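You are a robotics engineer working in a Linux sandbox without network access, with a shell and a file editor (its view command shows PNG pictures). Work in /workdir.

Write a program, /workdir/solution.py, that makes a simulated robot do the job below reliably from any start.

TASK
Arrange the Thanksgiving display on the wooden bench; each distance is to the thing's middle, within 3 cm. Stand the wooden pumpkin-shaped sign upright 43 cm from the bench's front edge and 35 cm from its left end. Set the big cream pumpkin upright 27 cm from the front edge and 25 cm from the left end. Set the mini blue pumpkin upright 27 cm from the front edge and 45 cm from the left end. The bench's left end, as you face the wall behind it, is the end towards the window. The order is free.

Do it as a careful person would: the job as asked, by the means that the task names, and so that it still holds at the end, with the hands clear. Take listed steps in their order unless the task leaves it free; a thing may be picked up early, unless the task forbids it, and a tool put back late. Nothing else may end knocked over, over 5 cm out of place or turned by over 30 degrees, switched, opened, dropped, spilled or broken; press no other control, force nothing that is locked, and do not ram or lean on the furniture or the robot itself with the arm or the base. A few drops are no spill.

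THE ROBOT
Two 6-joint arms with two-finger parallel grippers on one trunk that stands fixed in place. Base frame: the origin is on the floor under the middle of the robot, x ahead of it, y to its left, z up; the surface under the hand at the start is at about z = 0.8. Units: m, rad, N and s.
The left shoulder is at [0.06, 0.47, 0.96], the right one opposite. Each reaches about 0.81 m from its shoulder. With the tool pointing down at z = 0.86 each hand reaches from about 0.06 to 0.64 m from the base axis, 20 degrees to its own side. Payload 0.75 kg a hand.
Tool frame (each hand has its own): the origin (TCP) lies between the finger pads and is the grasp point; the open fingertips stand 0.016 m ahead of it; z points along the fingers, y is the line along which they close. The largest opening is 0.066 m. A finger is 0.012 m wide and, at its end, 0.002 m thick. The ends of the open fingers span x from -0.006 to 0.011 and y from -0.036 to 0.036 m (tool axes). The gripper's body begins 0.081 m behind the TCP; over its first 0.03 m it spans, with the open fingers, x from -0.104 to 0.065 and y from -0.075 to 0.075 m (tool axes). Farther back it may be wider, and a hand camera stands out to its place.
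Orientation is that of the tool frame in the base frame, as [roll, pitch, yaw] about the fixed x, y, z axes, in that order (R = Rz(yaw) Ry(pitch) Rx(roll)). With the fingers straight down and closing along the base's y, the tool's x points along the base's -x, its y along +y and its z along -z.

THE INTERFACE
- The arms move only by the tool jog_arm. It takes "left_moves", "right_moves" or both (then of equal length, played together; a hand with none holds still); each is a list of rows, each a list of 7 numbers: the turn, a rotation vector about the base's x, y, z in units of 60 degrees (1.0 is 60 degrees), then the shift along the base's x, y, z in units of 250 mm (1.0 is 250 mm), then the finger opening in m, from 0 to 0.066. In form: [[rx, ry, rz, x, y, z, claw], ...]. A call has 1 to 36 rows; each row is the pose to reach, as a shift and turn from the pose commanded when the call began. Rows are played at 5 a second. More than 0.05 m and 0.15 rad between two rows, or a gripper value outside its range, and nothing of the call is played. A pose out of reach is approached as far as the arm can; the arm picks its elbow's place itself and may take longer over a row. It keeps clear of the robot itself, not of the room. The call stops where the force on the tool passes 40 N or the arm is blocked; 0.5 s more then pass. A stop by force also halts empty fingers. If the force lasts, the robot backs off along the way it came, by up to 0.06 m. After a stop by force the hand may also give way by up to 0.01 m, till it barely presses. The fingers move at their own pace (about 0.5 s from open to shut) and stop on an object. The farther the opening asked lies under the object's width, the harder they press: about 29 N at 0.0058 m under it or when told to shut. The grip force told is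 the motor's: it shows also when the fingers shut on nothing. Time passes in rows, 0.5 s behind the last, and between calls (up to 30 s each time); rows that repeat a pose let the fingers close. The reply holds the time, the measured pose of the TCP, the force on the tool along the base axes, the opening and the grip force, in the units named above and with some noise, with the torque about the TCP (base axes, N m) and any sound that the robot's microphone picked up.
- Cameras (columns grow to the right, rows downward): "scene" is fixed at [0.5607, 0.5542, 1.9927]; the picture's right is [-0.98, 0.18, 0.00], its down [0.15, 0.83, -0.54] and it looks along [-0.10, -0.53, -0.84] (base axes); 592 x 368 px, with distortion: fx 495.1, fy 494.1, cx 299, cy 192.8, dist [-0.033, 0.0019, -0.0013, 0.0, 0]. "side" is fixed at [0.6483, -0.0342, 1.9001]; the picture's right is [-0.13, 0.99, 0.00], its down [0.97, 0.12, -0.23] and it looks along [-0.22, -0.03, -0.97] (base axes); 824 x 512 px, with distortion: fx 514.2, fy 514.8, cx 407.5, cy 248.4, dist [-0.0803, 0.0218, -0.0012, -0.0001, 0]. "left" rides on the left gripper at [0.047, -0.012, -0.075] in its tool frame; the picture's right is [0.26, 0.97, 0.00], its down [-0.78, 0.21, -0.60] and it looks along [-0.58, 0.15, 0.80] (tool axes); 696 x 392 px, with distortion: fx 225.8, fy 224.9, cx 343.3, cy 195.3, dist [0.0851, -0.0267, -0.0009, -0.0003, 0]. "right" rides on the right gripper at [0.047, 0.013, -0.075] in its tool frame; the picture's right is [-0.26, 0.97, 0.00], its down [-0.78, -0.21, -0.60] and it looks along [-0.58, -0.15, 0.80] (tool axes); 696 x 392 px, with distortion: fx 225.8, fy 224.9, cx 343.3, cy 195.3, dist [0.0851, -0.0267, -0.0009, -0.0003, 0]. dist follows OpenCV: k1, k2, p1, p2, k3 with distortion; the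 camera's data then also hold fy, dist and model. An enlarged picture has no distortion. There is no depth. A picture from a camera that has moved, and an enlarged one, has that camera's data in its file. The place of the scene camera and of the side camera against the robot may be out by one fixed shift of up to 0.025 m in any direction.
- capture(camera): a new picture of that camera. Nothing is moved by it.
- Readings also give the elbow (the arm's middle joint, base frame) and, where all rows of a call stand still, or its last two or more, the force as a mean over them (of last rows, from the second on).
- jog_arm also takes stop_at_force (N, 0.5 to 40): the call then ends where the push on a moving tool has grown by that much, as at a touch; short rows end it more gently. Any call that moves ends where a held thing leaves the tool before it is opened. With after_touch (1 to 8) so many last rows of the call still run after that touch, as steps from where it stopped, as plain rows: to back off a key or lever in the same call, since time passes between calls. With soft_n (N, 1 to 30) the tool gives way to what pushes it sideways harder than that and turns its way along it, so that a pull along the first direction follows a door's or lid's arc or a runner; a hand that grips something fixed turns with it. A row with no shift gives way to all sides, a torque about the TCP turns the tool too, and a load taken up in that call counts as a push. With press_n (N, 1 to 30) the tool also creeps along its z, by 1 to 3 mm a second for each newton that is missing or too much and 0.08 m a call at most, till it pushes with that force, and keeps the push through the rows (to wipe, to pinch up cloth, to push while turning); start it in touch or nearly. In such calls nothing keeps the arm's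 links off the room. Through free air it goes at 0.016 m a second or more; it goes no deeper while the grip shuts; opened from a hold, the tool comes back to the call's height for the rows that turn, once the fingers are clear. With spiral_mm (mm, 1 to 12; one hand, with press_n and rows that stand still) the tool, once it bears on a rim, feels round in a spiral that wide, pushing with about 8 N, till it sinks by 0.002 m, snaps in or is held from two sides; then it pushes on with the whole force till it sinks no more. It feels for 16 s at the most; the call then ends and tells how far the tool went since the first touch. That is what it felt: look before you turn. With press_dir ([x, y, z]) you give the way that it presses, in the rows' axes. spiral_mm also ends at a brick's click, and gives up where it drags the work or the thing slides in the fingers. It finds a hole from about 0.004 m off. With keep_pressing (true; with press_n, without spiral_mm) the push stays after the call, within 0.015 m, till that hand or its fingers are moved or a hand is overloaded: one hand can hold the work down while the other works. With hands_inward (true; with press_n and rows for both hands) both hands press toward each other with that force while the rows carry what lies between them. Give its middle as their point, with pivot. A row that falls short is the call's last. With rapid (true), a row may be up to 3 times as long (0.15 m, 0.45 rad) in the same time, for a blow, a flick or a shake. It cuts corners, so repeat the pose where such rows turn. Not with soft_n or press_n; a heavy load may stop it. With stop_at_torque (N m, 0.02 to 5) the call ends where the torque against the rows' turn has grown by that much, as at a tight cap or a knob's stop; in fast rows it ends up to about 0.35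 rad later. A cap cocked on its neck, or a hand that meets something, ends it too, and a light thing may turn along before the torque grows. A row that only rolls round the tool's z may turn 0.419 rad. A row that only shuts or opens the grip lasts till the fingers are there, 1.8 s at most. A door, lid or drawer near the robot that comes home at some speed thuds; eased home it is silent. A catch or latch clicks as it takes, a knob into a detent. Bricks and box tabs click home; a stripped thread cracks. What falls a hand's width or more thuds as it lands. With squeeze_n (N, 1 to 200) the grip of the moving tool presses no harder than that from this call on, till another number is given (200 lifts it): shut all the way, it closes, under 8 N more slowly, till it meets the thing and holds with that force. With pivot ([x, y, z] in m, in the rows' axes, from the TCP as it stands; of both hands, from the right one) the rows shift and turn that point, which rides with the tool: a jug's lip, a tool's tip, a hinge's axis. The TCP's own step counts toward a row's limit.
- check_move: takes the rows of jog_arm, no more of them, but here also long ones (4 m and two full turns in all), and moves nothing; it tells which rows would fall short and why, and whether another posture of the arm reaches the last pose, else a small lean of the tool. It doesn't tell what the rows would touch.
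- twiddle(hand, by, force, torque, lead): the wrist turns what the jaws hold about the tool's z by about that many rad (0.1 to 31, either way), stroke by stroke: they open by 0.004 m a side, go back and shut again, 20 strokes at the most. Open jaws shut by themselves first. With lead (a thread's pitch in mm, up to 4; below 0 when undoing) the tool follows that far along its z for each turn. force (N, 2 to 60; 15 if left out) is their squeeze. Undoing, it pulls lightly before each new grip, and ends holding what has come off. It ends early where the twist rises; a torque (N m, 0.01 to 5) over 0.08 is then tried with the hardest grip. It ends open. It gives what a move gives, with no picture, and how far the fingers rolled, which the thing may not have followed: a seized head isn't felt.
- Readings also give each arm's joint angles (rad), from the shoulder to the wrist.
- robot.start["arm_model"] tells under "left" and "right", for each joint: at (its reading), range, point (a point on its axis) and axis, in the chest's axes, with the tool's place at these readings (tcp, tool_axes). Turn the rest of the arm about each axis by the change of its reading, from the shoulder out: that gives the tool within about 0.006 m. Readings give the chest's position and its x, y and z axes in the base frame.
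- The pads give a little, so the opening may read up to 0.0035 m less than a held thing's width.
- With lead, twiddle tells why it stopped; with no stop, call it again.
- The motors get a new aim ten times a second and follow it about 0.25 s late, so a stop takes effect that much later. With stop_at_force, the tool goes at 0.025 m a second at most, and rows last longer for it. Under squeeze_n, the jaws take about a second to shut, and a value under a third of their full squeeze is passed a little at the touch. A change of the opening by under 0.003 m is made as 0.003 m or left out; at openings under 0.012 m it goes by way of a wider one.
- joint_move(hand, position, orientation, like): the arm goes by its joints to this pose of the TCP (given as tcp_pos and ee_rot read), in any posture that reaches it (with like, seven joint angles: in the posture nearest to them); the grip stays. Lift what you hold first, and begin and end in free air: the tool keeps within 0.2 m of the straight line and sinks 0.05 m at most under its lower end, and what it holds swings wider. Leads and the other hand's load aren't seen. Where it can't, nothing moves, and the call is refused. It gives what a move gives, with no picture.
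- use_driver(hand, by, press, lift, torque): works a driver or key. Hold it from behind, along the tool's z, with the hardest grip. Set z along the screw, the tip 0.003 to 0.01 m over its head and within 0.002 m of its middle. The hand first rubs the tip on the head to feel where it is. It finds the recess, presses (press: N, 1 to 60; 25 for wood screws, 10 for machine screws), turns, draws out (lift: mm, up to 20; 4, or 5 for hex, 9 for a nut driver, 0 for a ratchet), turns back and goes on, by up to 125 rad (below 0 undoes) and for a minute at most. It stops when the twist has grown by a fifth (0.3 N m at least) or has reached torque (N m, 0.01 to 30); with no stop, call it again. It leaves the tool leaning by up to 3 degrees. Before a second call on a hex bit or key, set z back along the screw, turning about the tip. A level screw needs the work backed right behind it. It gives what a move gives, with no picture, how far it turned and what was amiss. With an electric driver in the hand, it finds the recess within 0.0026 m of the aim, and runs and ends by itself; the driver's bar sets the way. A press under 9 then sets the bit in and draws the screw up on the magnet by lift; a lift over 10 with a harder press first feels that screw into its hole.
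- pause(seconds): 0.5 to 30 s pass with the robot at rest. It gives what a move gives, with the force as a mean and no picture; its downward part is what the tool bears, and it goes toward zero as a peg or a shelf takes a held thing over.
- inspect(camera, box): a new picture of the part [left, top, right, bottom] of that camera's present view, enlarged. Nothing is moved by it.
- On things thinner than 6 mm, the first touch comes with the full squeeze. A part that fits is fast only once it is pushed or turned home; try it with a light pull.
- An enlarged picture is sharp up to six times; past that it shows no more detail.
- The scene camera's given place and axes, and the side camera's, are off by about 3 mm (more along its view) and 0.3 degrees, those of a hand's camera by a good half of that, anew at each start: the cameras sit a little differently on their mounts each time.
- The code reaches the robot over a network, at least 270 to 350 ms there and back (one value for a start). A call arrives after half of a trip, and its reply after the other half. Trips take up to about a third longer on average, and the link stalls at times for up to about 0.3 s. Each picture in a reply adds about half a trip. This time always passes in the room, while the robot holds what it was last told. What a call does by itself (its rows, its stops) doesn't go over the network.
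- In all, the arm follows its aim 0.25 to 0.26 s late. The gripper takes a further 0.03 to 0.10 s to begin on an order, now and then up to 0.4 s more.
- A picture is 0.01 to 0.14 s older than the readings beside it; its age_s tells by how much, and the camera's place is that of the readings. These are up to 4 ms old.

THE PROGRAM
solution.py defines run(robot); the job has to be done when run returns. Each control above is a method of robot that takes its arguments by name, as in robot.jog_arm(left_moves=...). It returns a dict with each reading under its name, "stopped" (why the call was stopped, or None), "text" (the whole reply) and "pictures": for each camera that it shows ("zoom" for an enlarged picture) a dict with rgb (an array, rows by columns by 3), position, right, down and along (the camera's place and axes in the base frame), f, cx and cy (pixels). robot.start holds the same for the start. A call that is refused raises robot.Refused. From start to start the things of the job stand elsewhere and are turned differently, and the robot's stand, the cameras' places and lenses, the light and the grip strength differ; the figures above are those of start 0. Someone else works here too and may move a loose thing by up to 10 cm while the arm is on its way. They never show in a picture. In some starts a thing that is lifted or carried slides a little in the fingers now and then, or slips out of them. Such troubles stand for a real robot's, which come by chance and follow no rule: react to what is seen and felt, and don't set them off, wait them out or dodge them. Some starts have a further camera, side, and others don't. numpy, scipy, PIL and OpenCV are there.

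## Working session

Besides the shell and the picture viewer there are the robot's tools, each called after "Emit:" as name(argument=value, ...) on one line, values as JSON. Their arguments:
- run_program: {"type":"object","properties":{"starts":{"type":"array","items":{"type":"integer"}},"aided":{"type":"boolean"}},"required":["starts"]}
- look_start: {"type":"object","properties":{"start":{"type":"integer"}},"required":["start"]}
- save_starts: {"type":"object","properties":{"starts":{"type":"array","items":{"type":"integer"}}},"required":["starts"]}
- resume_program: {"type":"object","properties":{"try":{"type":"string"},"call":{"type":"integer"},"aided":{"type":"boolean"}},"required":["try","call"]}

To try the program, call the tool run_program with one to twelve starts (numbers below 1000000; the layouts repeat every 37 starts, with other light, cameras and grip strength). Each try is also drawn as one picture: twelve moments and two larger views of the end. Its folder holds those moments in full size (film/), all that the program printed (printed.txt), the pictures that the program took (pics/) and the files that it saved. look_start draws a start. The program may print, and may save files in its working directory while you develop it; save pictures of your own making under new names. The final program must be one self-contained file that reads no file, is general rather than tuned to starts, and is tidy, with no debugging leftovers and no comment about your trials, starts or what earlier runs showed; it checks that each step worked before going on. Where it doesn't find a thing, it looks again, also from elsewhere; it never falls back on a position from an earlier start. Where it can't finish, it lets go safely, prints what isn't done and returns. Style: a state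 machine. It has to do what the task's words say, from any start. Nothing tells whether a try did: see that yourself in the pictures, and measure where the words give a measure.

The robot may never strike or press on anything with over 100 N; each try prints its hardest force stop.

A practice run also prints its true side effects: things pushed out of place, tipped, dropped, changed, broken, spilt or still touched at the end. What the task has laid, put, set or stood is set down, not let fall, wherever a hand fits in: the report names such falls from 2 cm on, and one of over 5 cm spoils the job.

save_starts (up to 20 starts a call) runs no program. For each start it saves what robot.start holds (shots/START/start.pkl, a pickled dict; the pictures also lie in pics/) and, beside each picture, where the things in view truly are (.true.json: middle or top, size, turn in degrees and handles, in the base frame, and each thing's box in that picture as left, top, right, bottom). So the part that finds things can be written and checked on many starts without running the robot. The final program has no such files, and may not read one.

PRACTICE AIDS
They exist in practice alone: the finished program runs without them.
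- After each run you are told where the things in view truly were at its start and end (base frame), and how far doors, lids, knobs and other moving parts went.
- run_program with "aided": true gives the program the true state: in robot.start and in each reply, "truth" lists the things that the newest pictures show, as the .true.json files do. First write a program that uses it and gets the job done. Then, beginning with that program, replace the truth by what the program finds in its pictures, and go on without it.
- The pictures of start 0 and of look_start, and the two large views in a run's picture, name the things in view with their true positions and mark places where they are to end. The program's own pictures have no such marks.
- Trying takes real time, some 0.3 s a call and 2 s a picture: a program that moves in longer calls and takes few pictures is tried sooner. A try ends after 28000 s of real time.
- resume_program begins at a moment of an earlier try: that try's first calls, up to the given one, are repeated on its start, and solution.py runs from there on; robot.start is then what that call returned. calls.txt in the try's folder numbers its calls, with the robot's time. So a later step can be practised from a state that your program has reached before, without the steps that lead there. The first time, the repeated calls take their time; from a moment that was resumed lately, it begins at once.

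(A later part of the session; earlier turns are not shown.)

```bash
cd /workdir; cat src/d1_view.py src/d2_sight.py
```

```text
# ---------------------------------------------------------------------------- pictures

TRUST = 0.1  # neighbouring outline points err alike, so each counts for only this much


class Unknown:
    """A pose that may be off by a shift (m) and by a turn (degrees) about a pivot."""

    def __init__(self, pose, shift, turn, pivot=None):
        self.prior = Pose(pose.place, Rotation.from_matrix(pose.axes).as_matrix())  # without rounding errors
        self.pivot = pose.place if pivot is None else pivot
        self.sigma = np.r_[np.ones(3) * shift, np.ones(3) * np.radians(turn)] + 1e-7
        self.error = np.zeros(6)

    @staticmethod
    def standing(pose, shift=0.1, turn=30):
        return Unknown(pose, [shift, shift, 0], [0, 0, turn])

    def shared_with(self, pose, pivot):
        """Another pose that is off by the very same error."""
        twin = Unknown(pose, 0, 0, pivot)
        twin.sigma, twin.error = self.sigma, self.error
        return twin

    @property
    def surprise(self):
        return ((self.error / self.sigma) ** 2).sum()

    @property
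    def pose(self):
        turn = turned(self.error[3:])
        return Pose(self.pivot + self.error[:3] + turn @ (self.prior.place - self.pivot), turn @ self.prior.axes)


def camera_pose(picture):
    axes = np.array([picture["right"], picture["down"], picture["along"]]).T
    return Pose(np.array(picture["position"]), axes)


class View:
    """A picture, the uncertain pose of its camera, and what hides parts of it."""

    def __init__(self, picture, mount):
        self.mount = mount
        self.focal = np.array([picture["f"], picture.get("fy", picture["f"])])
        self.centre = np.array([picture["cx"], picture["cy"]])
        self.distortion = np.array(picture.get("dist", np.zeros(5)))
        red, green, blue = cv2.split(np.log(cv2.GaussianBlur(picture["rgb"].astype(np.float32), (0, 0), 0.8) + 4))
        self.colour = np.dstack([red - green, green - blue, (red + green + blue) / 3])
        self.size = np.array(red.shape[::-1])
        self.free = np.ones(red.shape, np.uint8)
        self.channels = {}

    @property
    def camera(self):
        return self.mount.pose

    def pixels(self, local):
        """Projects points that are given in the camera's axes."""
        flat = local[..., :2] / np.maximum(local[..., 2:], 1e-3)
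        k1, k2, p1, p2, _ = self.distortion
        square = np.minimum((flat ** 2).sum(-1, keepdims=True), 3.2)
        bent = flat * (1 + k1 * square + k2 * square ** 2 + 2 * flat.clip(-2, 2) @ [[p2], [p1]]) + square * [p2, p1]
        return (self.centre + self.focal * bent).clip(-9000, 9000)

    def project(self, points):
        return self.pixels(self.camera.inner(points))

    def scale(self, points):
        """Pixels for each metre at these points."""
        return self.focal[0] / np.maximum(self.camera.inner(points)[..., 2], 0.02)

    def sample(self, image, pixels):
        flat = pixels.reshape(-1, pixels.shape[-2], 2).astype(np.float32)
        return cv2.remap(image, flat, None, cv2.INTER_LINEAR).reshape(pixels.shape[:-1] + image.shape[2:])

    def shows(self, pixels):
        return (self.sample(self.free, pixels) > 0) & ((pixels > 1) & (pixels < self.size - 2)).all(-1)

    def hide_arm(self, arm):
        centres, radii = arm.balls(arm.tool, arm.opening)
        upper = np.linspace(centres[-1], arm.shoulder, 8)
        centres, radii = np.vstack([centres, upper]), np.r_[radii, [0.04] * 8]
        for pixel, radius in zip(self.project(centres), (radii + 0.015) * self.scale(centres)):
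            cv2.circle(self.free, tuple(int(p) for p in pixel), int(radius), 0, -1)

    def hide_fingers(self, camera, opening):
        """Hides the fingers from the camera that has this pose in the tool's axes."""
        sections = [(0.016, -0.006, 0.009, 0.004), (-0.02, -0.012, 0.014, 0.02), (-0.045, -0.018, 0.024, 0.035),
                    (-0.064, -0.02, 0.026, 0.04)]
        for side in (-1, 1):
            corners = np.array([(x, side * (opening / 2 + y), z) for z, low, high, thick in sections
                                for x in (low, high) for y in (-0.0005, thick)])
            edges = np.linspace(corners[:, None], corners[None], 8).reshape(-1, 3)
            cv2.fillConvexPoly(self.free, cv2.convexHull(self.pixels(camera.inner(edges)).astype(np.int32)), 0)
        self.free = cv2.erode(self.free, np.ones((5, 5), np.uint8))

    def wood_colour(self):
        """The bench's colour in this camera, which all other colours are judged against."""
        pixels = self.project(grid(np.arange(0.24, 0.8, 0.01), np.arange(-1.0, 0.3, 0.01), [TOP]))
        return np.median(self.sample(self.colour, pixels)[self.shows(pixels)], axis=0)

    def develop(self, wood):
        red, green, light = cv2.split((self.colour - wood).astype(np.float32))
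        yellow = green - red
        self.channels = {
            "blue": ramp(-red, 0.33, 0.45) * ramp(yellow, 0.02, 0.1),
            "cream": ramp(yellow, 0.04, 0.1) * ramp(-red, 0.05, 0.12) * ramp(red, -0.42, -0.34) * ramp(light, -0.7, -0.3),
            "twine": ramp(yellow, 0.08, 0.18) * ramp(red, -0.22, -0.12) * ramp(light, -1.6, -1.1),
            "wood": ramp(red, -0.26, -0.08) * ramp(light, -1.1, -0.45),
            "blue edge": -2 * red,
            "cream edge": 2 * (yellow - red) + 0.7 * light,
            "twine edge": 4 * yellow,
            "dark edge": -1.5 * light,
            "any edge": 2 * light,
        }

    def blob_scores(self, channel, centres, radius):
        """How well a ball of that colour and size fits at each of the centres."""
        pixels, size = self.project(centres), radius * self.scale(centres)
        sums = cv2.integral(np.dstack([self.channels[channel] * self.free, self.free]).astype(np.float64))

        def boxed(half):
            x0, y0 = np.round(pixels - half[:, None]).clip(0, self.size).astype(int).T
            x1, y1 = np.round(pixels + half[:, None] + 1).clip(0, self.size).astype(int).T
            return (sums[y1, x1] - sums[y0, x1] - sums[y1, x0] + sums[y0, x0]).T

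        core, middle, wide = boxed(0.75 * size), boxed(1.15 * size), boxed(1.7 * size)
        ring = wide - middle
        return core[0] / np.maximum(core[1], 0.4 * (1.5 * size) ** 2) - ring[0] / np.maximum(ring[1], size ** 2)


@dataclass
class Outline:
    """Points of a body's outline, each with the plane through the camera in which it was seen."""
    view: View
    body: Unknown
    points: np.ndarray  # in the body's axes
    planes: np.ndarray  # normals, in the camera's axes
    weights: np.ndarray  # 1 for a clear edge, 0 for none

    def errors(self):
        """Each point's distance from its plane, and the noise to be expected in it."""
        local = self.view.camera.inner(self.body.pose.outer(self.points))
        return (local * self.planes).sum(-1), np.hypot(0.0008, 0.5 * local[:, 2] / self.view.focal[0])

    def support(self):
        errors, noise = self.errors()
        return self.weights / (1 + (errors / (2.5 * noise)) ** 2)


def contour(view, pose, cloud, count):
    """Points spread along the outline of a convex point set, with outward picture directions."""
    local = view.camera.inner(pose.outer(cloud))
    cloud, local = cloud[local[:, 2] > 0.02], local[local[:, 2] > 0.02]
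    if len(cloud) < 8:
        return np.zeros((0, 3)), np.zeros((0, 2))
    flat = local[:, :2] / local[:, 2:]
    order = cv2.convexHull((1000 * flat).astype(np.float32), returnPoints=False)[:, 0]
    order = np.r_[order, order[0]]
    steps = np.diff(flat[order], axis=0)
    run = np.r_[0, np.cumsum(np.linalg.norm(steps, axis=1) * local[order[1:], 2])]
    where = np.interp((np.arange(count) + 0.5) / count * run[-1], run, np.arange(len(run)))
    edge, share = where.astype(int), (where % 1)[:, None]
    return (1 - share) * cloud[order[edge]] + share * cloud[order[edge + 1]], unit(steps[edge, ::-1] * [1, -1])


def flanks(view, pose, nodes, count):
    """Points on both flanks of a bent tube, with outward picture directions."""
    where = np.linspace(0.3, len(nodes) - 1, count)
    chain = np.stack([np.interp(where, np.arange(len(nodes)), column) for column in nodes.T], -1)
    sight = unit(chain[:, :3] - pose.inner(view.camera.place))
    across = unit(np.cross(np.gradient(chain[:, :3], axis=0), sight))
    points = np.vstack([chain[:, :3] + side * chain[:, 3:] * across for side in (-1, 1)])
    centres = view.project(pose.outer(np.tile(chain[:, :3], (2, 1))))
    return points, unit(view.project(pose.outer(points)) - centres)


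def unhidden(view, points, blockers, margin):
    """Which points have a free line of sight past the blockers, given as (distance function, pose)."""
    rays = unit(view.camera.place - points)
    along = np.minimum(np.arange(0.012, 0.34, 0.016), np.linalg.norm(view.camera.place - points, axis=1)[:, None])
    samples = points[:, None] + along[..., None] * rays[:, None]
    free = np.ones(len(points), bool)
    for distance, pose in blockers:
        free &= distance(pose.inner(samples)).min(-1) > margin
    return free


def find_edges(view, body, points, outward, channel, reach):
    """Searches across the outline, up to `reach` metres, for the step in the channel."""
    local = view.camera.inner(body.pose.outer(points))
    pixels, scale = view.pixels(local), view.focal[0] / np.maximum(local[:, 2], 0.02)
    pace = np.maximum(0.75, reach * scale / 8)[:, None]
    along = np.linspace(-12, 12, 25) * pace
    spots = pixels[:, None] + along[..., None] * outward[:, None]
    values, shown = view.sample(view.channels[channel], spots), view.shows(spots)
    steps = (values[:, :-4] + values[:, 1:-3] - values[:, 3:-1] - values[:, 4:]) / 2
    steps = (np.abs(steps) if channel == "any edge" else steps) * (shown[:, :-4] & shown[:, 4:])
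    nearness = np.exp(-0.5 * (along[:, 2:-2] / np.maximum(1.5, reach * scale)[:, None]) ** 2)
    best = np.argmax((np.minimum(steps, 1) + 0.1 * steps)[:, 1:-1] * nearness[:, 1:-1], axis=1) + 1
    before, peak, after = (steps[np.arange(len(best)), best + k] for k in (-1, 0, 1))
    offset = best - 10 + np.clip((after - before) / np.maximum(2 * (2 * peak - before - after), 1e-6), -1, 1)
    flat = local[:, :2] / local[:, 2:] + offset[:, None] * pace * outward / view.focal
    planes = unit(np.c_[outward, -(flat * outward).sum(-1)])
    seen = shown[:, 9:16].all(1) & (local[:, 2] > 0.02)
    return Outline(view, body, points[seen], planes[seen], ramp(peak, 0.12, 0.5)[seen])


def adjust(outlines, unknowns):
    """Moves the unknown poses until the outlines fit their pictures, discounting stray points."""
    slots = {id(unknown.error): slice(6 * i, 6 * i + 6) for i, unknown in enumerate(unknowns)}
    sigma = np.concatenate([unknown.sigma for unknown in unknowns])
    for slack in (30, 8, 4, 2.5, 2.5):
        matrix = np.diag(sigma ** -2.0)
        pull = -matrix @ np.concatenate([unknown.error for unknown in unknowns])
        for outline in outlines:
            errors, noise = outline.errors()
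            points = outline.body.pose.outer(outline.points)
            normals = outline.planes @ outline.view.camera.axes.T
            slopes = np.zeros((len(points), len(sigma)))
            for unknown, sign in ((outline.body, 1), (outline.view.mount, -1)):
                if id(unknown.error) in slots:
                    levers = points - unknown.pivot - unknown.error[:3]
                    slopes[:, slots[id(unknown.error)]] = sign * np.c_[normals, np.cross(levers, normals)]
            weights = TRUST * outline.weights / (noise ** 2 + (errors / slack) ** 2)
            matrix += slopes.T @ (weights[:, None] * slopes)
            pull -= slopes.T @ (weights * errors)
        step = sigma * np.linalg.solve(sigma[:, None] * matrix * sigma, sigma * pull)
        for unknown in unknowns:
            unknown.error += step[slots[id(unknown.error)]]


# --------------------------------------------------------------------- fitting outlines

WORK_AREA = grid(np.arange(0.16, 0.8, 0.004), np.arange(-0.72, 0.5, 0.004))
CONVINCING = 0.38  # the least score of a fit that is believed
merit = itemgetter(0)


def trace(views, shape, body, reach, blockers=()):
    """The shape's outlines near where the body's pose puts them."""
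    outlines = []
    for view in views:
        for points, outward, channel in shape.contours(view, body.pose, reach):
            free = unhidden(view, body.pose.outer(points), blockers, 0.003)
            if free.any():
                outlines.append(find_edges(view, body, points[free], outward[free], channel, reach))
    return outlines


def support(outlines):
    """The share of the visible outline that lies on edges, lowered if little of it is visible."""
    shares = np.concatenate([outline.support() for outline in outlines] + [[]])
    return shares.sum() / (len(shares) + 12)


def fit(views, shape, body, blockers=(), mounts=(), reaches=(0.012, 0.006, 0.003)):
    """Draws the body, and the mounts if any, onto the edges in the views; returns the outlines."""
    for reach in reaches:
        outlines = trace(views, shape, body, reach, blockers)
        adjust(outlines, [body, *mounts])
    return outlines


def marked_at(shape, mark, yaw):
    pose = Pose.standing(mark[0], mark[1], yaw)
    return pose.shifted(-pose.axes @ (shape.mark * [1, 1, 0]))


def agree(first, second, distance):
    return np.linalg.norm(first.place - second.place) < distance and abs(wrap(first.yaw - second.yaw)) < 0.5


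def best_heading(views, shape, mark, headings, blockers=()):
    poses = [marked_at(shape, mark, yaw) for yaw in headings]
    return max(poses, key=lambda p: support(trace(views, shape, Unknown.standing(p), 0.003, blockers)))


def blobs(view, shape, count, area=WORK_AREA):
    """The likeliest places of the shape's mark, going by colour and size."""
    centres = np.c_[area, np.full(len(area), TOP + shape.mark[2])]
    scores = view.blob_scores(shape.colour, centres, shape.mark_radius)
    found = []
    while len(found) < count and scores.max() > 0.2:
        found.append(centres[np.argmax(scores)])
        scores[np.linalg.norm(centres - found[-1], axis=1) < 2 * shape.mark_radius] = 0
    return found


def colouring(views, shape, pose):
    """How well the shape's mark shows its colour in the view that shows it best."""
    mark = pose.outer(shape.mark[None])
    return max(0, *(view.blob_scores(shape.colour, mark, shape.mark_radius)[0] for view in views))


def sight(views, thing, blockers=()):
    """The standing pose that the views bear out best, with its outlines; None if none convinces."""
    shape = thing.shape

    def tried(guess, leeway=0.1, reaches=(0.012, 0.006, 0.003), bonus=0.0):
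        body = Unknown.standing(guess, leeway, shape.shows_heading * 500 * leeway)
        outlines = fit(views, shape, body, blockers, reaches=reaches)
        return support(outlines) + 0.2 * colouring(views, shape, body.pose) + bonus, body.pose, outlines

    fits = [] if thing.pose is None else [tried(thing.pose, leeway=0.005, bonus=0.06)]
    if not fits or merit(fits[0]) < 0.6:
        marks = [mark for view in views for mark in blobs(view, shape, 4)]
        marks = [a for i, a in enumerate(marks) if all(np.linalg.norm(a - b) > 0.012 for b in marks[:i])]
        rough = [tried(marked_at(shape, mark, yaw), reaches=(0.02, 0.01))
                 for mark in marks for yaw in shape.headings(thing.pose)]
        fits += [tried(pose) for _, pose, _ in sorted(rough, key=merit)[-4:]]
    score, _, outlines = max(fits, key=merit, default=(0, None, None))
    return outlines if score > CONVINCING else None


class Edge:
    """One edge of the bench top, which runs from the front left corner."""

    def __init__(self, along, inward, length, lowest, highest):
        self.inward = np.array(inward)
        self.points = np.linspace(0.02, length, 80)[:, None] * along
        self.offsets = np.arange(lowest, highest, 0.004)

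    def contours(self, view, pose, reach):
        """Nothing where the camera is outside the edge, as it then also sees the bench's side."""
        if pose.inner(view.camera.place) @ (self.inward + 0.05 * UP) < 0:
            return []
        outside, inside = (view.project(pose.outer(self.points + k * self.inward)) for k in (-0.002, 0.002))
        run = unit(np.gradient(inside, axis=0))[:, ::-1] * [1, -1]
        return [(self.points, run * np.sign(((outside - inside) * run).sum(-1, keepdims=True)), "wood")]

    def sight(self, view):
        """Sweeps the edge across the picture for the step from wood to grey; returns its outlines."""
        offset, yaw = grid(self.offsets, np.radians(np.arange(-8, 9))).T
        across = np.abs(self.inward)
        places = np.array([0.2, 0.3, TOP]) * (1 - across) + offset[:, None] * across
        poses = Pose.standing(places[:, 0], places[:, 1], yaw)
        inside, outside = (view.project(poses.outer(self.points + k * self.inward)) for k in (0.008, -0.008))
        steps = view.sample(view.channels["wood"], inside) - view.sample(view.channels["wood"], outside)
        scores = (steps * view.shows(inside) * view.shows(outside)).sum(1)
        if scores.max() < 8:
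            return []
        outlines = fit([view], self, Unknown.standing(poses[np.argmax(scores)]))
        return outlines if support(outlines) > 0.3 else []


FRONT_EDGE = Edge((0, -1, 0), (1.0, 0, 0), 1.0, 0.05, 0.35)
LEFT_EDGE = Edge((1, 0, 0), (0, -1.0, 0), 0.8, 0.15, 0.7)
```

```bash
cd /workdir; cat src/d3_eyes.py src/e_plan.py
```

```text
# -------------------------------------------------------------------------------- eyes

ALL_ROUND = np.radians(np.arange(0, 360, 8))


class Eyes:
    """Keeps the poses of the bench and the things up to date, in the frame of the fixed cameras."""

    def __init__(self, link, arms, things):
        self.link, self.arms, self.things = link, arms, things
        pictures = link.reading["pictures"]
        self.mounts = {name: Unknown(camera_pose(pictures[name]), 0.012, 0.3)
                       for name in ("scene", "side") if name in pictures}
        self.wood = {}  # the bench's colour in each camera
        self.views = {}  # the latest view of each fixed camera
        self.bench = None
        for camera in self.mounts:
            self.fixed_view(camera, pictures[camera])
        for arm in arms:
            self.hand_view(arm)

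    def developed(self, camera, view):
        if camera not in self.wood:
            self.wood[camera] = view.wood_colour()
        view.develop(self.wood[camera])
        return view

    def fixed_view(self, camera, picture):
        mount = self.mounts[camera]
        view = View(picture, mount.shared_with(camera_pose(picture), mount.pivot))
        for arm in self.arms:
            view.hide_arm(arm)
        return self.developed(camera, view)

    def fixed_views(self):
        self.views = {camera: self.fixed_view(camera, self.link.picture(camera)) for camera in self.mounts}
        return list(self.views.values())

    def enlarged_views(self, thing):
        middle, views = thing.pose.outer(thing.shape.middle[None]), []
        for camera, view in self.views.items():
            centre, half = view.project(middle), thing.shape.extent * view.scale(middle)
            if view.shows(centre).all():
                box = np.vstack([centre - half, centre + half]).clip(0, view.size)
                views.append(self.fixed_view(camera, self.link.enlargement(camera, box.ravel())))
        return views

    def hand_view(self, arm, hand=None):
        """A view from the hand, whose true pose is the given unknown or else near its reading."""
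        picture = self.link.picture(arm.side)
        hand = hand or Unknown(arm.tool, 0.012, 3)
        camera = arm.tool.inverse() @ camera_pose(picture)
        view = View(picture, hand.shared_with(hand.prior @ camera, hand.pivot))
        view.hide_fingers(camera, arm.opening)
        return self.developed(arm.side, view)

    def blockers(self, thing):
        return [(other.shape.distance, other.pose) for other in self.things
                if other is not thing and other.pose is not None]

    def survey(self, hand_views):
        """Fits cameras, bench and things to each other; true if both edges were found."""
        views = self.fixed_views() + hand_views
        sightings = {edge: [edge.sight(view) for view in views] for edge in (FRONT_EDGE, LEFT_EDGE)}
        if not all(any(found) for found in sightings.values()):
            return False
        front, left = (next(filter(None, found))[0].body.pose for found in sightings.values())
        bodies = dict.fromkeys(sightings, Unknown.standing(Pose.standing(front.place[0], left.place[1], 0.0), turn=3))
        for thing in self.things:
            found = [outlines for outlines in (sight([view], thing) for view in views) if outlines]
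            if found:
                pose = max(found, key=support)[0].body.pose
                sightings[thing.shape] = [outlines for outlines in found if agree(outlines[0].body.pose, pose, 0.08)]
                bodies[thing.shape] = Unknown.standing(pose, turn=thing.shape.shows_heading * 30)
        unknowns = list(dict.fromkeys([*bodies.values(), *(view.mount for view in views)]))
        adjust([replace(outline, body=bodies[shape]) for shape, found in sightings.items()
                for outlines in found for outline in outlines], unknowns)
        for reach in (0.006, 0.003):
            adjust([outline for shape, body in bodies.items() for outline in trace(views, shape, body, reach)], unknowns)
        self.bench = bodies[FRONT_EDGE].pose
        return True

    def look(self):
        """Finds the things with the fixed cameras; true if one is not where it was."""
        self.fixed_views()
        return self.locate(self.things)

    def locate(self, things):
        """Finds these things in the latest fixed views; true if one is not where it was."""
        moved = False
        for thing in things:
            outlines = sight(self.views.values(), thing, self.blockers(thing))
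            thing.seen = bool(outlines)
            if outlines:
                moved |= thing.pose is None or not agree(outlines[0].body.pose, thing.pose, 0.015)
                thing.pose = outlines[0].body.pose
        return moved

    def look_from(self, arm):
        """Looks with a hand's camera for the things that the fixed cameras miss."""
        view = self.hand_view(arm)
        known = [(edge.sight(view), self.bench) for edge in (FRONT_EDGE, LEFT_EDGE)]
        known += [(sight([view], thing), thing.pose) for thing in self.things if thing.seen]
        adjust([replace(outline, body=Unknown(pose, 0, 0)) for outlines, pose in known for outline in outlines or []
                if abs(wrap(outline.body.pose.yaw - pose.yaw)) < 0.5], [view.mount])
        for thing in self.things:
            outlines = not thing.seen and sight([view], thing, self.blockers(thing))
            if outlines:
                thing.seen = True
                if thing.pose is None or not agree(outlines[0].body.pose, thing.pose, TOLERANCE):
                    thing.pose = outlines[0].body.pose

    def study(self, thing):
        """Finds which way the stem points, in enlarged pictures."""
        views = self.enlarged_views(thing) if thing.shape.by_stem else []
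        shape, blockers = thing.shape, self.blockers(thing)
        if not views:
            return
        mark = thing.pose.outer(shape.mark[None])[0]
        yaw = thing.pose.yaw if shape.shows_heading else best_heading(views, shape, mark, ALL_ROUND, blockers).yaw
        highest = 0.3
        for turn, doubt in ((0, 0), (np.pi, 0.04 * shape.shows_heading)):
            body = Unknown.standing(marked_at(shape, mark, yaw + turn))
            score = support(fit(views, shape, body, blockers)) - doubt
            score += np.mean([shape.ornament(view, body.pose) for view in views])
            if score > highest:
                thing.pose, highest = body.pose, score


class Guide:
    """Follows one thing from the hand's way in until it is let go.

    A hand truly lies a centimetre or two and some degrees from where it reads. That error
    is measured against the thing, and taken out of every pose that the arm is sent to.
    """

    def __init__(self, eyes, arm, thing, grip):
        self.eyes, self.arm, self.thing, self.shape = eyes, arm, thing, thing.shape
        self.grip = self.taken = grip  # the tool's pose in the thing's axes: now, and as it took hold
        self.shift, self.twist = np.zeros(3), np.eye(3)  # the error, in base axes and in tool axes
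        self.locked = False

    @property
    def tool(self):
        return Pose(self.arm.tool.place + self.shift, self.arm.tool.axes @ self.twist)

    @tool.setter
    def tool(self, true):
        self.shift, self.twist = true.place - self.arm.tool.place, self.arm.tool.axes.T @ true.axes

    @property
    def load(self):
        return self.tool @ self.grip.inverse()

    def aim(self, pose):
        """What the arm must read for the hand to have its grip on the thing at this pose."""
        tool = pose @ self.grip
        return Pose(tool.place - self.shift, tool.axes @ self.twist.T)

    def likely_shifts(self, view):
        """Shifts of the hand that put the thing's mark on a patch of its colour."""
        expected = self.thing.pose.outer(self.shape.mark[None])[0]
        around = expected[:2] + grid(*[np.arange(-0.07, 0.07, 0.002)] * 2)
        shifts = [expected - mark for mark in blobs(view, self.shape, 2, around)]
        return [shift for shift in shifts if np.linalg.norm(shift) < 0.05]

    def look_ahead(self):
        """Measures the hand against the standing thing; false if that is not where it should be."""
        hand = Unknown(self.tool, 0.004, 1.5) if self.locked else Unknown(self.tool, 0.012, 3)
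        view = self.eyes.hand_view(self.arm, hand)
        shifts = [np.zeros(3)] + ([] if self.locked else self.likely_shifts(view))
        depths = np.outer([0, -0.01, 0.01], view.camera.axes[:, 2])
        fits = []
        for start in (shift + depth for shift in shifts for depth in depths):
            hand.error[:] = np.r_[start, 0, 0, 0]
            body = Unknown(self.thing.pose, 0, [0, 0, self.shape.heading_doubt])
            outlines = fit([view], self.shape, body, mounts=[hand], reaches=(0.012, 0.007, 0.004, 0.003, 0.002))
            mark = body.pose.outer(self.shape.mark[None])
            coloured = self.locked or view.blob_scores(self.shape.colour, mark, self.shape.mark_radius)[0] > 0.25
            fits.append((coloured * support(outlines) - 0.004 * hand.surprise, hand.pose, body.pose))
        score, tool, pose = max(fits, key=merit)
        self.locked = score > 0.2
        if self.locked:
            self.tool, self.thing.pose = tool, pose
        return self.locked

    def look_at_load(self):
        """Measures the held thing in the fingers and over the bench; false if it has slid or is lost."""
        lean = 2 if self.shape.shows_heading else 0.5
        view = self.eyes.hand_view(self.arm, Unknown(self.tool, 0, 0))
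        fits = []
        for drop in (0, 0.007, 0.014):
            body = Unknown((self.tool @ self.taken.inverse()).shifted(-drop * UP), 0.003 + drop / 3, lean, self.tool.place)
            outlines = fit([view], self.shape, body, reaches=(0.01 + drop / 2, 0.01, 0.006, 0.004, 0.002))
            fits.append((support(outlines) - 0.04 * (drop > 0), body.pose))
        score, pose = max(fits, key=merit)
        if score > 0.2:
            self.grip = pose.inverse() @ self.tool
        views = self.eyes.fixed_views()
        body = Unknown(self.load, [0.004, 0.004, 0.003 if len(views) > 1 else 0.001], lean, self.tool.place)
        if support(fit(views, self.shape, body, self.eyes.blockers(self.thing), reaches=(0.008, 0.005, 0.003))) > 0.4:
            self.tool = body.pose @ self.grip
        self.thing.pose = self.load
        return score > 0.2 and np.linalg.norm(self.grip.place - self.taken.place) < 0.01


# ---------------------------------------------------------------------------- planning

STAND_OFF = 0.09  # the hand comes in along its fingers from this far


@dataclass
class Plan:
    """One arm takes a thing with one grip and carries it along a route."""
    thing: Thing
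    arm: Arm
    grip: Pose
    route: Pose
    done: bool = False

    @property
    def run(self):
        """The travel from the route's start to each of its poses."""
        return np.r_[0, np.cumsum(travel(self.route[:-1], self.route[1:]))]


def travel(first, second):
    """How far apart standing poses are, with a turn counted as the way of a point 0.1 m out."""
    return np.linalg.norm(second.place - first.place, axis=-1) + 0.1 * np.abs(wrap(second.yaw - first.yaw))


def crowding(clearance, roomy):
    """Cost of passing close to something."""
    return np.where(clearance > 0.004, 4 * ramp(-clearance, -roomy, 0) ** 3, np.inf)


class Planner:
    """Chooses the arm, the grip, the heading and the route that keep most room to spare."""
    RELAY_COST = 3.0
    # Places (x, y) where a thing may be set down in between, with the turn that it is given.
    STOPS = grid(np.arange(0.34, 0.63, 0.055), np.arange(-0.15, 0.16, 0.05), np.radians([-50, -25, 0, 15, 30, 50]))

    def __init__(self, arms, bench, thing, things):
        self.arms, self.bench, self.thing, self.shape = arms, bench, thing, thing.shape
        self.others = [(t.shape, t.pose) for t in things if t is not thing and t.pose is not None]
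        self.reserved = [(t.shape, t.at_goal(bench.yaw)) for t in things
                         if t is not thing and isinstance(t.shape, Pumpkin)]
        grips = self.shape.grips
        own = (self.shape.distance(grips.tools.outer(GRIPPER[:, :3])) - GRIPPER[:, 3]).min(-1)
        self.grips, self.own_costs = grips.tools, grips.costs + crowding(own - 0.006, 0.015)

    def setbacks(self, arm):
        """Cost of each grip for being like one with which this arm did not get through."""
        angles = [Rotation.from_matrix(self.grips.axes @ plan.grip.axes.T).magnitude()
                  for plan in self.thing.plans if plan.arm is arm and not plan.done]
        return sum(0.5 + np.exp(-(angle / 0.25) ** 2) for angle in angles)

    def drawing_in(self, first, second):
        """Cost of shortening a long arm's span under a heavy load: its friction then reads as a collision."""
        shortening = np.maximum(first, 0.49) - np.maximum(second, 0.49)
        return 250 * ramp(self.shape.mass, 0.3, 0.5) * np.maximum(shortening, 0)

    def thing_clearance(self, poses, obstacles):
        clearance = np.ones(poses.place.shape[:-1])
        for shape, pose in obstacles:
            mine = shape.distance(pose.inner(poses.outer(self.shape.skin)))
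            theirs = self.shape.distance(poses.inverse().outer(pose.outer(shape.skin)))
            clearance = np.minimum(clearance, np.minimum(mine.min(-1), theirs.min(-1)))
        return clearance

    def hand_clearance(self, arm, tools):
        centres, radii = arm.balls(tools, self.shape.grips.wide)
        clearance = np.ones(tools.place.shape[:-1])
        for shape, pose in self.others:
            clearance = np.minimum(clearance, (shape.distance(pose.inner(centres)) - radii).min(-1))
        return clearance

    def grip_costs(self, arm, poses):
        """The cost of going in to and out of every grip (columns) at every pose (rows)."""
        tools = poses[:, None] @ self.grips[None]
        costs = arm.strain(tools) + self.own_costs + self.setbacks(arm) / 2
        fine = np.isfinite(costs)
        tools = tools[fine]
        near = tools.backed(STAND_OFF)
        high = arm.above(near)
        way = [tools, tools.backed(STAND_OFF / 2), near]
        way += [near.shifted(k * (high.place - near.place)) for k in (0.33, 0.67, 1)]
        costs[fine] += 0.3 * np.max([arm.strain(pose) for pose in way], axis=0)
        costs[fine] += crowding(np.min([self.hand_clearance(arm, pose) for pose in way], axis=0), 0.05)
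        return costs

    def route(self, arm, grip, end):
        """The best curve from where the thing stands to the end pose, and what it costs."""
        start = self.thing.pose
        share, angle, size = grid([0.1, 0.5, 0.9], np.radians(np.arange(0, 360, 45)), [0, 0.08, 0.16, 0.3]).T
        bends = start.place + share[:, None] * (end.place - start.place) + size[:, None] * aimed(angle, 0.0)[..., 0]

        def curve(bend, count):
            t = np.linspace(0, 1, count)[:, None]
            place = (1 - t) ** 2 * start.place + 2 * t * (1 - t) * bend[..., None, :] + t ** 2 * end.place
            return Pose.standing(place[..., 0], place[..., 1], start.yaw + t[:, 0] * wrap(end.yaw - start.yaw))

        curves = curve(bends, 24)
        tools = curves @ grip
        clearance = np.minimum(self.thing_clearance(curves, self.others), self.hand_clearance(arm, tools))
        clearance += np.maximum(0.008 - clearance[:, :1], 0)
        depth = self.bench.inner(curves.place)[..., 0]
        costs = arm.strain(tools) + 3 * crowding(clearance, 0.06)
        costs += 100 * np.maximum(np.minimum(depth[:, :1], 0.12) - depth, 0)
        costs += 100 * np.maximum(depth - np.maximum(depth[:, :1], 0.46), 0)
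        costs[np.abs(np.diff(arm.joints(tools), axis=1)).max((1, 2)) > 0.4] = np.inf
        costs = costs.mean(1) + 5 * np.linalg.norm(np.diff(curves.place, axis=1), axis=-1).sum(1)
        spans = arm.span(tools)
        costs += self.drawing_in(spans[:, :-1], spans[:, 1:]).sum(1) - self.drawing_in(spans[:, 0], spans[:, -1])
        return curve(bends[np.argmin(costs)], 1000), costs.min()

    def plan(self, aside):
        """The cheapest way to the goal, directly or by way of a stop, or else just aside; or None."""
        start = self.thing.pose
        goals = self.thing.at_goal(start.yaw + np.radians(np.arange(-180, 180, 5)))
        x, y, turn = self.STOPS[np.hypot(*(self.STOPS[:, :2] - start.place[:2]).T) > 0.05].T
        stops = Pose.standing(x, y, start.yaw + turn)
        ends = Pose(np.vstack([goals.place, stops.place]), np.vstack([goals.axes, stops.axes]))
        final = np.arange(len(ends.place)) < len(goals.place)
        turns = 0.6 * wrap(ends.yaw[:, None] - np.r_[start.yaw, goals.yaw]) ** 2

        # These tables run over arms, end poses and grips.
        room = crowding(self.thing_clearance(ends, self.others), 0.05) * 2
        room[final] += 2 * crowding(self.thing_clearance(goals, self.reserved), 0.05)
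        at_end = np.array([self.grip_costs(arm, ends) for arm in self.arms]) + room[:, None]
        at_start = np.array([self.grip_costs(arm, start[None]) for arm in self.arms])
        spans = np.array([arm.span(ends[:, None] @ self.grips[None]) for arm in self.arms])
        first_spans = np.array([arm.span(start @ self.grips) for arm in self.arms])[:, None]
        costs = at_start + at_end + turns[:, :1] + self.drawing_in(first_spans, spans)
        for stop in np.flatnonzero(~final):
            if aside:
                costs[:, stop] += crowding(self.thing_clearance(ends[stop], self.reserved), 0.1)
            else:
                onward = at_end[:, stop, None] + at_end[:, final] + turns[stop, 1:, None]
                onward += self.drawing_in(spans[:, stop, None], spans[:, final])
                costs[:, stop] += self.RELAY_COST * (1 + sum(plan.done for plan in self.thing.plans)) + onward.min()

        best, lowest = None, np.inf
        for flat in np.argsort(costs, axis=None)[:200:4]:
            side, end, index = np.unravel_index(flat, costs.shape)
            if costs[side, end, index] + 0.5 >= lowest:
                break
            grip = self.grips[index]
            route, cost = self.route(self.arms[side], grip, ends[end])
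            if costs[side, end, index] + cost < lowest:
                best = Plan(self.thing, self.arms[side], grip, route)
                lowest = costs[side, end, index] + cost
        return best
```

```bash
cd /workdir; cat src/f_job.py dev/trace.py dev/build.sh dev/sum.py dev/v.sh
```

```text
# ----------------------------------------------------------------------- state machine

class Job:
    """Each state does one step, checks it, and returns the next state."""
    GOOD_ENOUGH = 0.014  # a thing measured farther than this from its place is moved again
    LIFT = 0.014  # things are carried so low that a slip does no harm
    LEG = 0.06  # a load is measured again after this much of its route
    LEAN = np.radians(2.5)
    MAX_TRIES = 16
    # Places (x, y) with azimuth and pitch from which the left hand's camera overlooks the bench.
    LOOKOUTS = [((0.24, 0.2), -15, 90), ((0.33, 0.16), -75, 90), ((0.32, 0.13), -15, 90), ((0.36, 0.15), -25, 72),
                ((0.46, 0.26), -15, 85)]

    def __init__(self, robot):
        self.link = Link(robot)
        self.arms = [Arm(self.link, side) for side in ("left", "right")]
        self.things = [Thing(name, SHAPES[name]) for name in PLACES]
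        self.eyes = Eyes(self.link, self.arms, self.things)
        self.plan = self.guide = None
        self.surveys = 0
        self.legs = 0  # legs of the route that may still be tried

    def run(self):
        state = self.survey
        while state:
            state = state()

    # Steps that several states share.

    def holding(self):
        low, high = self.plan.thing.shape.grips.held
        return low < self.plan.arm.opening < high

    def lookouts(self, arm):
        """Brings the hand to one lookout after the other."""
        arm.grip(OPEN, 0.4)
        for (x, y), azimuth, pitch in self.LOOKOUTS:
            place = np.array([x, y * arm.outward, CLEAR_HEIGHT + 0.02])
            if arm.swing(Pose.pointing(place, azimuth * arm.outward, pitch)):
                yield

    def load_secure(self):
        return self.holding() and self.guide.look_at_load()

    def touches_down(self):
        self.guide.look_at_load()
        return self.guide.load.place[2] < TOP + 0.004

    def steer(self, pose, within):
        """Brings the held thing upright to the pose, going by the cameras; false if the hold is lost."""
        for _ in range(4):
            now = self.guide.load
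            if np.linalg.norm(now.place - pose.place) < within and now.tilt < self.LEAN:
                break
            self.plan.arm.line(self.guide.aim(pose), 0.04)
            if not self.load_secure():
                return False
        return True

    # The states.

    def survey(self):
        """Finds the bench's edges, and from them where each thing belongs."""
        self.surveys += 1
        self.arms[1].swing(self.arms[1].rest)
        views = []
        for arm in self.arms:
            views += [self.eyes.hand_view(arm) for _ in self.lookouts(arm)]
            arm.swing(arm.rest)
            if self.eyes.survey(views):
                break
        if self.eyes.bench is None:
            return self.finish
        for thing in self.things:
            from_front, from_left = PLACES[thing.name]
            thing.goal = self.eyes.bench.outer(np.array([[from_front, -from_left, 0.0]]))[0]
        return self.inspect

    def inspect(self):
        """Measures all things with both hands out of the way."""
        self.eyes.look()
        if self.surveys == 1 and any(thing.seen and thing.miss < TOLERANCE for thing in self.things):
            return self.survey  # a thing that stands near the left end ties that edge closely to the cameras
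        return self.choose if all(thing.seen for thing in self.things) else self.search

    def search(self):
        """Looks with the hands' cameras for what the fixed ones do not show."""
        for arm in self.arms:
            if not all(thing.seen for thing in self.things):
                for _ in self.lookouts(arm):
                    self.eyes.look_from(arm)
                    if all(thing.seen for thing in self.things):
                        break
                arm.swing(arm.rest)
        return self.choose

    def choose(self):
        """Plans the next move; if the things block each other, one is moved aside."""
        due = [thing for thing in self.things
               if thing.seen and thing.miss > self.GOOD_ENOUGH and len(thing.plans) < self.MAX_TRIES]
        for aside in (False, True):
            for thing in due:
                if not (aside and thing.miss < TOLERANCE):
                    self.eyes.study(thing)
                    self.plan = Planner(self.arms, self.eyes.bench, thing, self.things).plan(aside)
                    if self.plan:
                        thing.plans.append(self.plan)
                        return self.approach
        return self.finish

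    def approach(self):
        """Comes down in front of the grip, and turns back if anything was moved meanwhile."""
        arm, thing = self.plan.arm, self.plan.thing
        near = (thing.pose @ self.plan.grip).backed(STAND_OFF)
        arm.grip(thing.shape.grips.wide, 0.4)
        if not arm.swing(arm.above(near)) or self.eyes.look():
            return self.park
        return self.align if arm.line(near, 0.1) and not self.eyes.look() else self.rise

    def align(self):
        """Closes in on the grip under the hand camera's guidance."""
        arm, thing = self.plan.arm, self.plan.thing
        guide = self.guide = Guide(self.eyes, arm, thing, self.plan.grip)
        if not guide.look_ahead():
            return self.rise
        for back in (0.05, 0.025):
            if not arm.line(guide.aim(thing.pose).backed(back), 0.06) or not guide.look_ahead():
                return self.withdraw
        return self.take if arm.settle(guide.aim(thing.pose), 0.04) else self.withdraw

    def take(self):
        arm, thing, guide = self.plan.arm, self.plan.thing, self.guide
        if not guide.look_ahead():
            return self.withdraw
        if np.linalg.norm(guide.aim(thing.pose).place - arm.tool.place) > 0.003:
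            arm.settle(guide.aim(thing.pose), 0.03)
        guide.grip = guide.taken = thing.pose.inverse() @ guide.tool
        arm.grip(thing.shape.grips.tight, 1.2)
        return self.lift if self.holding() else self.release

    def lift(self):
        arm = self.plan.arm
        arm.load = self.plan.thing.shape.mass
        arm.line(arm.tool.shifted(self.LIFT * UP), 0.03)
        self.legs = self.plan.run[-1] // self.LEG + 5
        return self.carry if self.load_secure() else self.level

    def carry(self):
        """Follows the next leg of the route, as long as the load is secure and its neighbours stay put."""
        plan, guide = self.plan, self.guide
        others = [thing for thing in self.things if thing is not plan.thing]
        route = plan.route.shifted(self.LIFT * UP)
        here = np.argmin(travel(route, guide.load))
        self.legs -= 1
        if self.legs < 0 or not self.steer(route[here], 0.008) or self.eyes.locate(others):
            return self.level
        left = plan.run[-1] - plan.run[here]
        if left > 0.005:
            leg = route[here:np.searchsorted(plan.run, plan.run[here] + left / np.ceil(left / self.LEG)) + 1]
            arrived = plan.arm.join(guide.aim(leg), 0.05) and left <= self.LEG
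            if not self.load_secure():
                return self.level
            if not arrived:
                return self.carry
        plan.done = self.steer(route[-1].shifted(-0.004 * UP), 0.006)
        return self.set_down if plan.done else self.level

    def level(self):
        """After a carry was cut short, brings the load upright over the spot where it is."""
        self.guide.taken = self.guide.grip
        if self.holding():
            self.steer(self.guide.load.upright().shifted(0.008 * UP), 0.01)
        return self.set_down

    def set_down(self):
        """Lowers the load until the hand falls short of its aim, which shows that the bench bears it."""
        arm = self.plan.arm
        tool, short = arm.tool, 0.0
        for _ in range(8):
            height = arm.tool.place[2] - 0.006
            if not self.holding() or short > 0.016 or short > 0.005 and self.touches_down():
                break
            if arm.line(tool.shifted((height - tool.place[2]) * UP), 0.02):
                short += arm.tool.place[2] - height
            else:
                short = 0.0
        arm.unload(short)
        return self.release

    def release(self):
        thing = self.plan.thing
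        thing.pose = self.guide.load.upright()
        self.plan.arm.grip(thing.shape.grips.wide, 1.6)
        return self.withdraw

    def withdraw(self):
        arm = self.plan.arm
        return self.rise if arm.retreat(arm.tool.backed(STAND_OFF).shifted(0.01 * UP), 0.06) else self.stuck

    def rise(self):
        arm = self.plan.arm
        return self.park if arm.retreat(arm.above(arm.tool), 0.12) else self.stuck

    def park(self):
        self.plan.arm.swing(self.plan.arm.rest)
        return self.inspect

    def stuck(self):
        """The open hand cannot get away; forcing it would only knock things over."""
        print(f"Not done: the {self.plan.arm.side} hand is blocked near the {self.plan.thing.name}.")
        return self.finish

    def finish(self):
        """Tells what is not done."""
        if self.eyes.bench is None:
            print("Not done: the bench's edges were not found, so nothing was moved.")
            return
        for thing in self.things:
            if not thing.seen:
                print(f"Not done: the {thing.name} was not found standing upright.")
            elif thing.miss > TOLERANCE:
                print(f"Not done: the {thing.name} stands {100 * thing.miss:.0f} cm from its place.")


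def run(robot):
    Job(robot).run()


# ---- development tracing
import pickle, time
np.set_printoptions(precision=3,suppress=True,linewidth=220)
KEY={'cream':90,'mini':30,'wooden':0}
def truth_pose(t):
    k=t['name'].split()[0]; yaw=np.radians(t['yaw']+KEY[k]); P=Pose.standing(t['centre'][0],t['centre'][1],yaw)
    return P.shifted(P.axes@[0,.013,0]) if k=='wooden' else P
class Spy:
    def __init__(s,robot):
        s.r=robot; s.start=robot.start; s.Refused=robot.Refused; s.T={}; s.log=[]; s.jogs=[]; s.last=robot.start; s.tag=''; s.n=0; s.shown={}; s.note(robot.start); s.job=None
    def note(s,r):
        for t in r.get('truth') or []:
            k=t['name'].split()[0]
            if (k in KEY and t['centre'][0]<.8) or k=='decorating': s.T[k]=t
    def diff(s):
        o=''
        for k in KEY:
            if k in s.T:
                t=s.T[k]; v=np.r_[t['centre'],t['yaw']/1000,t['tilt']/1000]
                if k not in s.shown or np.abs(v-s.shown[k]).max()>.0015:
                    s.shown[k]=v; o+=f" [{k} {np.array(t['centre'])} y{t['yaw']:.0f} t{t['tilt']:.0f}]"
        return o
    def jog_arm(s,**kw):
        r=s.r.jog_arm(**kw); s.n+=1; s.last=r; s.note(r); h=list(kw)[0][:-6]
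        s.jogs.append(dict(n=s.n,tag=s.tag,side=h,rows=kw[h+'_moves'],r={k:v for k,v in r.items() if k not in('pictures','truth')},truth=dict(s.T),thing=s.job.plan.thing.name if s.job and s.job.plan else None))
        extra=[l for l in r['text'].split('\n') if l and not l.startswith(('left','right','chest','time','stop'))]
        print(f"{s.n} {r['time_s']:.0f}s {s.tag} {h[0].upper()}",np.array(r[h+'_tcp_pos']),f"w{r[h+'_grip_width']*1e3:.1f} F{np.linalg.norm(r[h+'_wrist_force']):.0f} Fz{r[h+'_wrist_force'][2]:.0f}",(r['stopped'] or '')[:90],extra or '',s.diff())
        return r
    def keep(s,r,cam,key):
        s.n+=1; s.note(r); d=s.diff()
        if d: print(f'{s.n}    pic {cam}',d)
        s.log.append(dict(n=s.n,tag=s.tag,cam=cam,zoom=key=='zoom',pic=r['pictures'][key],truth=dict(s.T),last={k:v for k,v in s.last.items() if k not in('pictures','truth')},
            thing=s.job.plan.thing.name if s.job and s.job.plan else None)); return r
    def capture(s,camera): return s.keep(s.r.capture(camera=camera),camera,camera)
    def inspect(s,camera,box): return s.keep(s.r.inspect(camera=camera,box=box),camera,'zoom')
def vs(spy,thing,pose):
    k=thing.name.split()[0]
    if k not in spy.T: return ''
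    t=spy.T[k]; tp=truth_pose(t); dz=t['centre'][2]-{'cream':.856,'mini':.830,'wooden':.922}[k]
    mid=pose.outer(thing.shape.middle[None])[0]-tp.outer(thing.shape.middle[None])[0]-dz*UP
    return f"est-true {np.round(mid*1e3).astype(int)} yaw {np.degrees(wrap(pose.yaw-tp.yaw)):.0f} z {(pose.place[2]-TOP)*1e3:.0f}/{dz*1e3:.0f} tilt {np.degrees(pose.tilt):.0f}/{t['tilt']:.0f}"
_support=support; SUP=[]
def support(o):
    SUP.append(_support(o)); return SUP[-1]
def hook(cls,name,after):
    f=getattr(cls,name)
    def g(self,*a,**k):
        r=f(self,*a,**k); after(self,r,*a); return r
    setattr(cls,name,g)
def err(g): return f"E {np.round(g.shift*1e3).astype(int)} {np.round(np.degrees(Rotation.from_matrix(g.tool.axes@g.arm.tool.axes.T).as_rotvec()),1)}"
hook(Guide,'look_ahead',lambda g,r: print('     ahead',r,f'{max(SUP[-3:]):.2f}',err(g),vs(g.eyes.link.robot,g.thing,g.thing.pose),'off',np.round(g.arm.tool.inner(g.aim(g.thing.pose).place)*1e3,1)))
hook(Guide,'look_at_load',lambda g,r: print('     load',f'{max(SUP[-4:-1]):.2f} {SUP[-1]:.2f}',err(g),vs(g.eyes.link.robot,g.thing,g.load),'grip',np.round(g.grip.place*1e3).astype(int),f'slid {np.linalg.norm(g.grip.place-g.taken.place)*1e3:.0f}','' if r else 'INSECURE'))
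def looked(e,r,*a):
    print('     look',r,' | '.join(f"{t.name[0]} {'' if t.seen else 'UNSEEN'} {vs(e.link.robot,t,t.pose)[9:].split(' z')[0] if t.pose else ''}" for t in e.things))
hook(Eyes,'locate',lambda e,r,*a: (r or e.link.robot.tag=='inspect' or not all(t.seen for t in e.things)) and looked(e,r)); hook(Eyes,'look_from',looked)
hook(Eyes,'study',lambda e,r,t: print('     study',t.name,f'{SUP[-1]:.2f}',vs(e.link.robot,t,t.pose)))
def surveyed(e,r,*a):
    T=e.link.robot.T; L=T.get('decorating',{}).get('centre',[0,0])[1]+1.01; o=''
    for t in e.things:
        ol=r and sight(e.views.values(),t); k=t.name.split()[0]
        if ol and k in T: o+=f" {k[0]}{np.round((e.bench.inner(ol[0].body.pose.place)[:2]-truth_pose(T[k]).place[:2]+[.2,L])*1e3).astype(int)}"
    print('     survey',r,r and f'{e.bench.place[:2]} {np.degrees(e.bench.yaw):.1f}',f'L{L:.2f} errs',o)
hook(Eyes,'survey',surveyed)
def run(robot):
    spy=Spy(robot)
    if NO_SIDE: spy.start={**spy.start,'pictures':{k:v for k,v in spy.start['pictures'].items() if k!='side'}}
    job=Job(spy); spy.job=job
    state=job.survey
    try:
        while state:
            spy.tag=state.__name__; t0=time.process_time()
            if spy.tag=='approach':
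                p=job.plan; tools=p.route@p.grip; az=np.degrees(np.arctan2(tools.axes[:,1,1],tools.axes[:,0,1]))-90
                print(f'PLAN {p.thing.name} {p.arm.side} final={np.linalg.norm(p.route[-1].place-p.thing.goal)<.02} pitch {np.degrees(np.arcsin(-tools.axes[0,2,2])):.0f} az {az[0]:.0f}>{az[-1]:.0f} rel {np.degrees(wrap(np.radians(az[0])-p.route[0].yaw)):.0f} D {np.linalg.norm(p.arm.wrist(tools),axis=1).max():.3f} to',p.route[-1].place[:2],f'yaw {np.degrees(p.route[-1].yaw):.0f}')
            state=state()
    finally:
        L=spy.T.get('decorating',{}).get('centre',[0,0])[1]+1.01
        G={'cream':(.47,L-.25),'wooden':(.63,L-.35),'mini':(.47,L-.45)}
        print('\n'*2500)
        print('END',' '.join(f"{k} {np.round((np.array(spy.T[k]['centre'][:2])-G[k])*1e3).astype(int)} t{spy.T[k]['tilt']:.0f}" for k in G if k in spy.T),'tries',[len(t.plans) for t in job.things])
        pickle.dump(({k:v for k,v in spy.start.items() if k not in('pictures','truth')},spy.jogs),open('jogs.pkl','wb'))
        if SAVE_LOG: pickle.dump(spy.log,open('log.pkl','wb'))
SAVE_LOG=True
NO_SIDE=True
#!/bin/bash
# usage: build.sh oracle|trace|final
cd /workdir
case $1 in
 oracle) cat src/a_head.py src/b_shapes.py src/c_arm.py dev/oracle.py src/e_plan.py src/f_job.py dev/trace.py > solution.py;;
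 trace) cat src/[a-f]*.py dev/trace.py > solution.py;;
 final) cat src/[a-f]*.py > solution.py;;
esac
python3 -m py_compile solution.py && wc -l solution.py
import sys,re,glob,numpy as np
# one line for each plan of the runs:  sum.py PREFIX
for d in sorted(glob.glob(f'/workdir/runs/{sys.argv[1]}*'),key=lambda d:int(d.split('start')[1])):
    L=[l for l in open(d+'/printed.txt').read().split('\n') if l.strip()]
    print(d.split('/')[-1],[l.strip() for l in L if l.strip().startswith(('END','Not done','Trace'))], re.findall(r'\d+s',''.join(l for l in L if re.match(r'\d+ \d+s',l))[-200:])[-1:])
    parts=re.split(r'\nPLAN ','\n'.join(L))[1:]
    for p in parts:
        h=p.split('\n')[0]; tags=[t for t in re.findall(r'\n\d+ \d+s (\w+) ',p)]
        ws=[float(w) for w in re.findall(r's (?:take|lift|carry|level|set_down) .*? w([\d.]+)',p)]
        loads=re.findall(r'load ([\d.]+) ([\d.]+) .*?est-true \[(.*?)\] yaw (\S+) z (\S+)/(\S+) tilt (\S+)/(\S+)',p)
        why=('' if 'set_down' in tags else ' ENDS@'+([t for t in tags if t not in('rise','park','withdraw','release','search')] or ['-'])[-1])+(' LEVEL' if 'level' in tags else '')+(' MOVED' if 'look True' in p else '')+(' UNSEEN' if re.search('[cw] UNSEEN',p) else '')+(' AHEADFAIL' if 'ahead False' in p else '')+(' SLIP' if 'held thing left' in p else '')+(' FORCE' if 'passed its limit' in p else '')+(' BLOCK' if 'block' in p else '')+(' INSECURE' if 'INSECURE' in p else '')+(' SEARCH' if 'search' in tags else '')
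        if len(sys.argv)>2 and not why: continue
        s=''
        if loads:
            z=[float(l[5]) for l in loads]; ez=[float(l[4])-float(l[5]) for l in loads]
            s=f" z {min(z[1:-1] or z):.0f}..{max(z):.0f} dz {min(ez):.0f}..{max(ez):.0f} tilt {max(float(l[7]) for l in loads):.0f}/{loads[-1][7]} sup {min(float(l[0]) for l in loads):.2f} {min(float(l[1]) for l in loads):.2f} slid {max(int(x) for x in re.findall(r'slid (\d+)',p) or [0])} n{len(loads)}"
        F=max([int(f) for f in re.findall(r' F(\d+)',p)] or [0]); w=[x for x in ws if x<ws[0]+1 or 1]
        h=re.sub(r' (pumpkin|sign)| to \[.*?\]|final=|pitch ','',h).replace('True','fin').replace('False','RELAY')
        print('   ',h,f"w{ws[-1]:.0f}" if ws else '',f'F{F}',s,why)
#!/bin/bash
# compact view of a run's log: v.sh RUN [from] [to]
grep -v '^ *$' /workdir/runs/$1/printed.txt | sed -e "s/\['stops so far[^]]*\]//" -e 's/est-true //' -e 's/  */ /g' -e 's/\[ /[/g' -e 's/ \]/]/g' -e 's/0\.\([0-9][0-9][0-9]\)/.\1/g' | grep -v -e ' park ' -e ' rise ' -e '^ look False' | sed -n "${2:-1},${3:-400}p" | cut -c1-170
```

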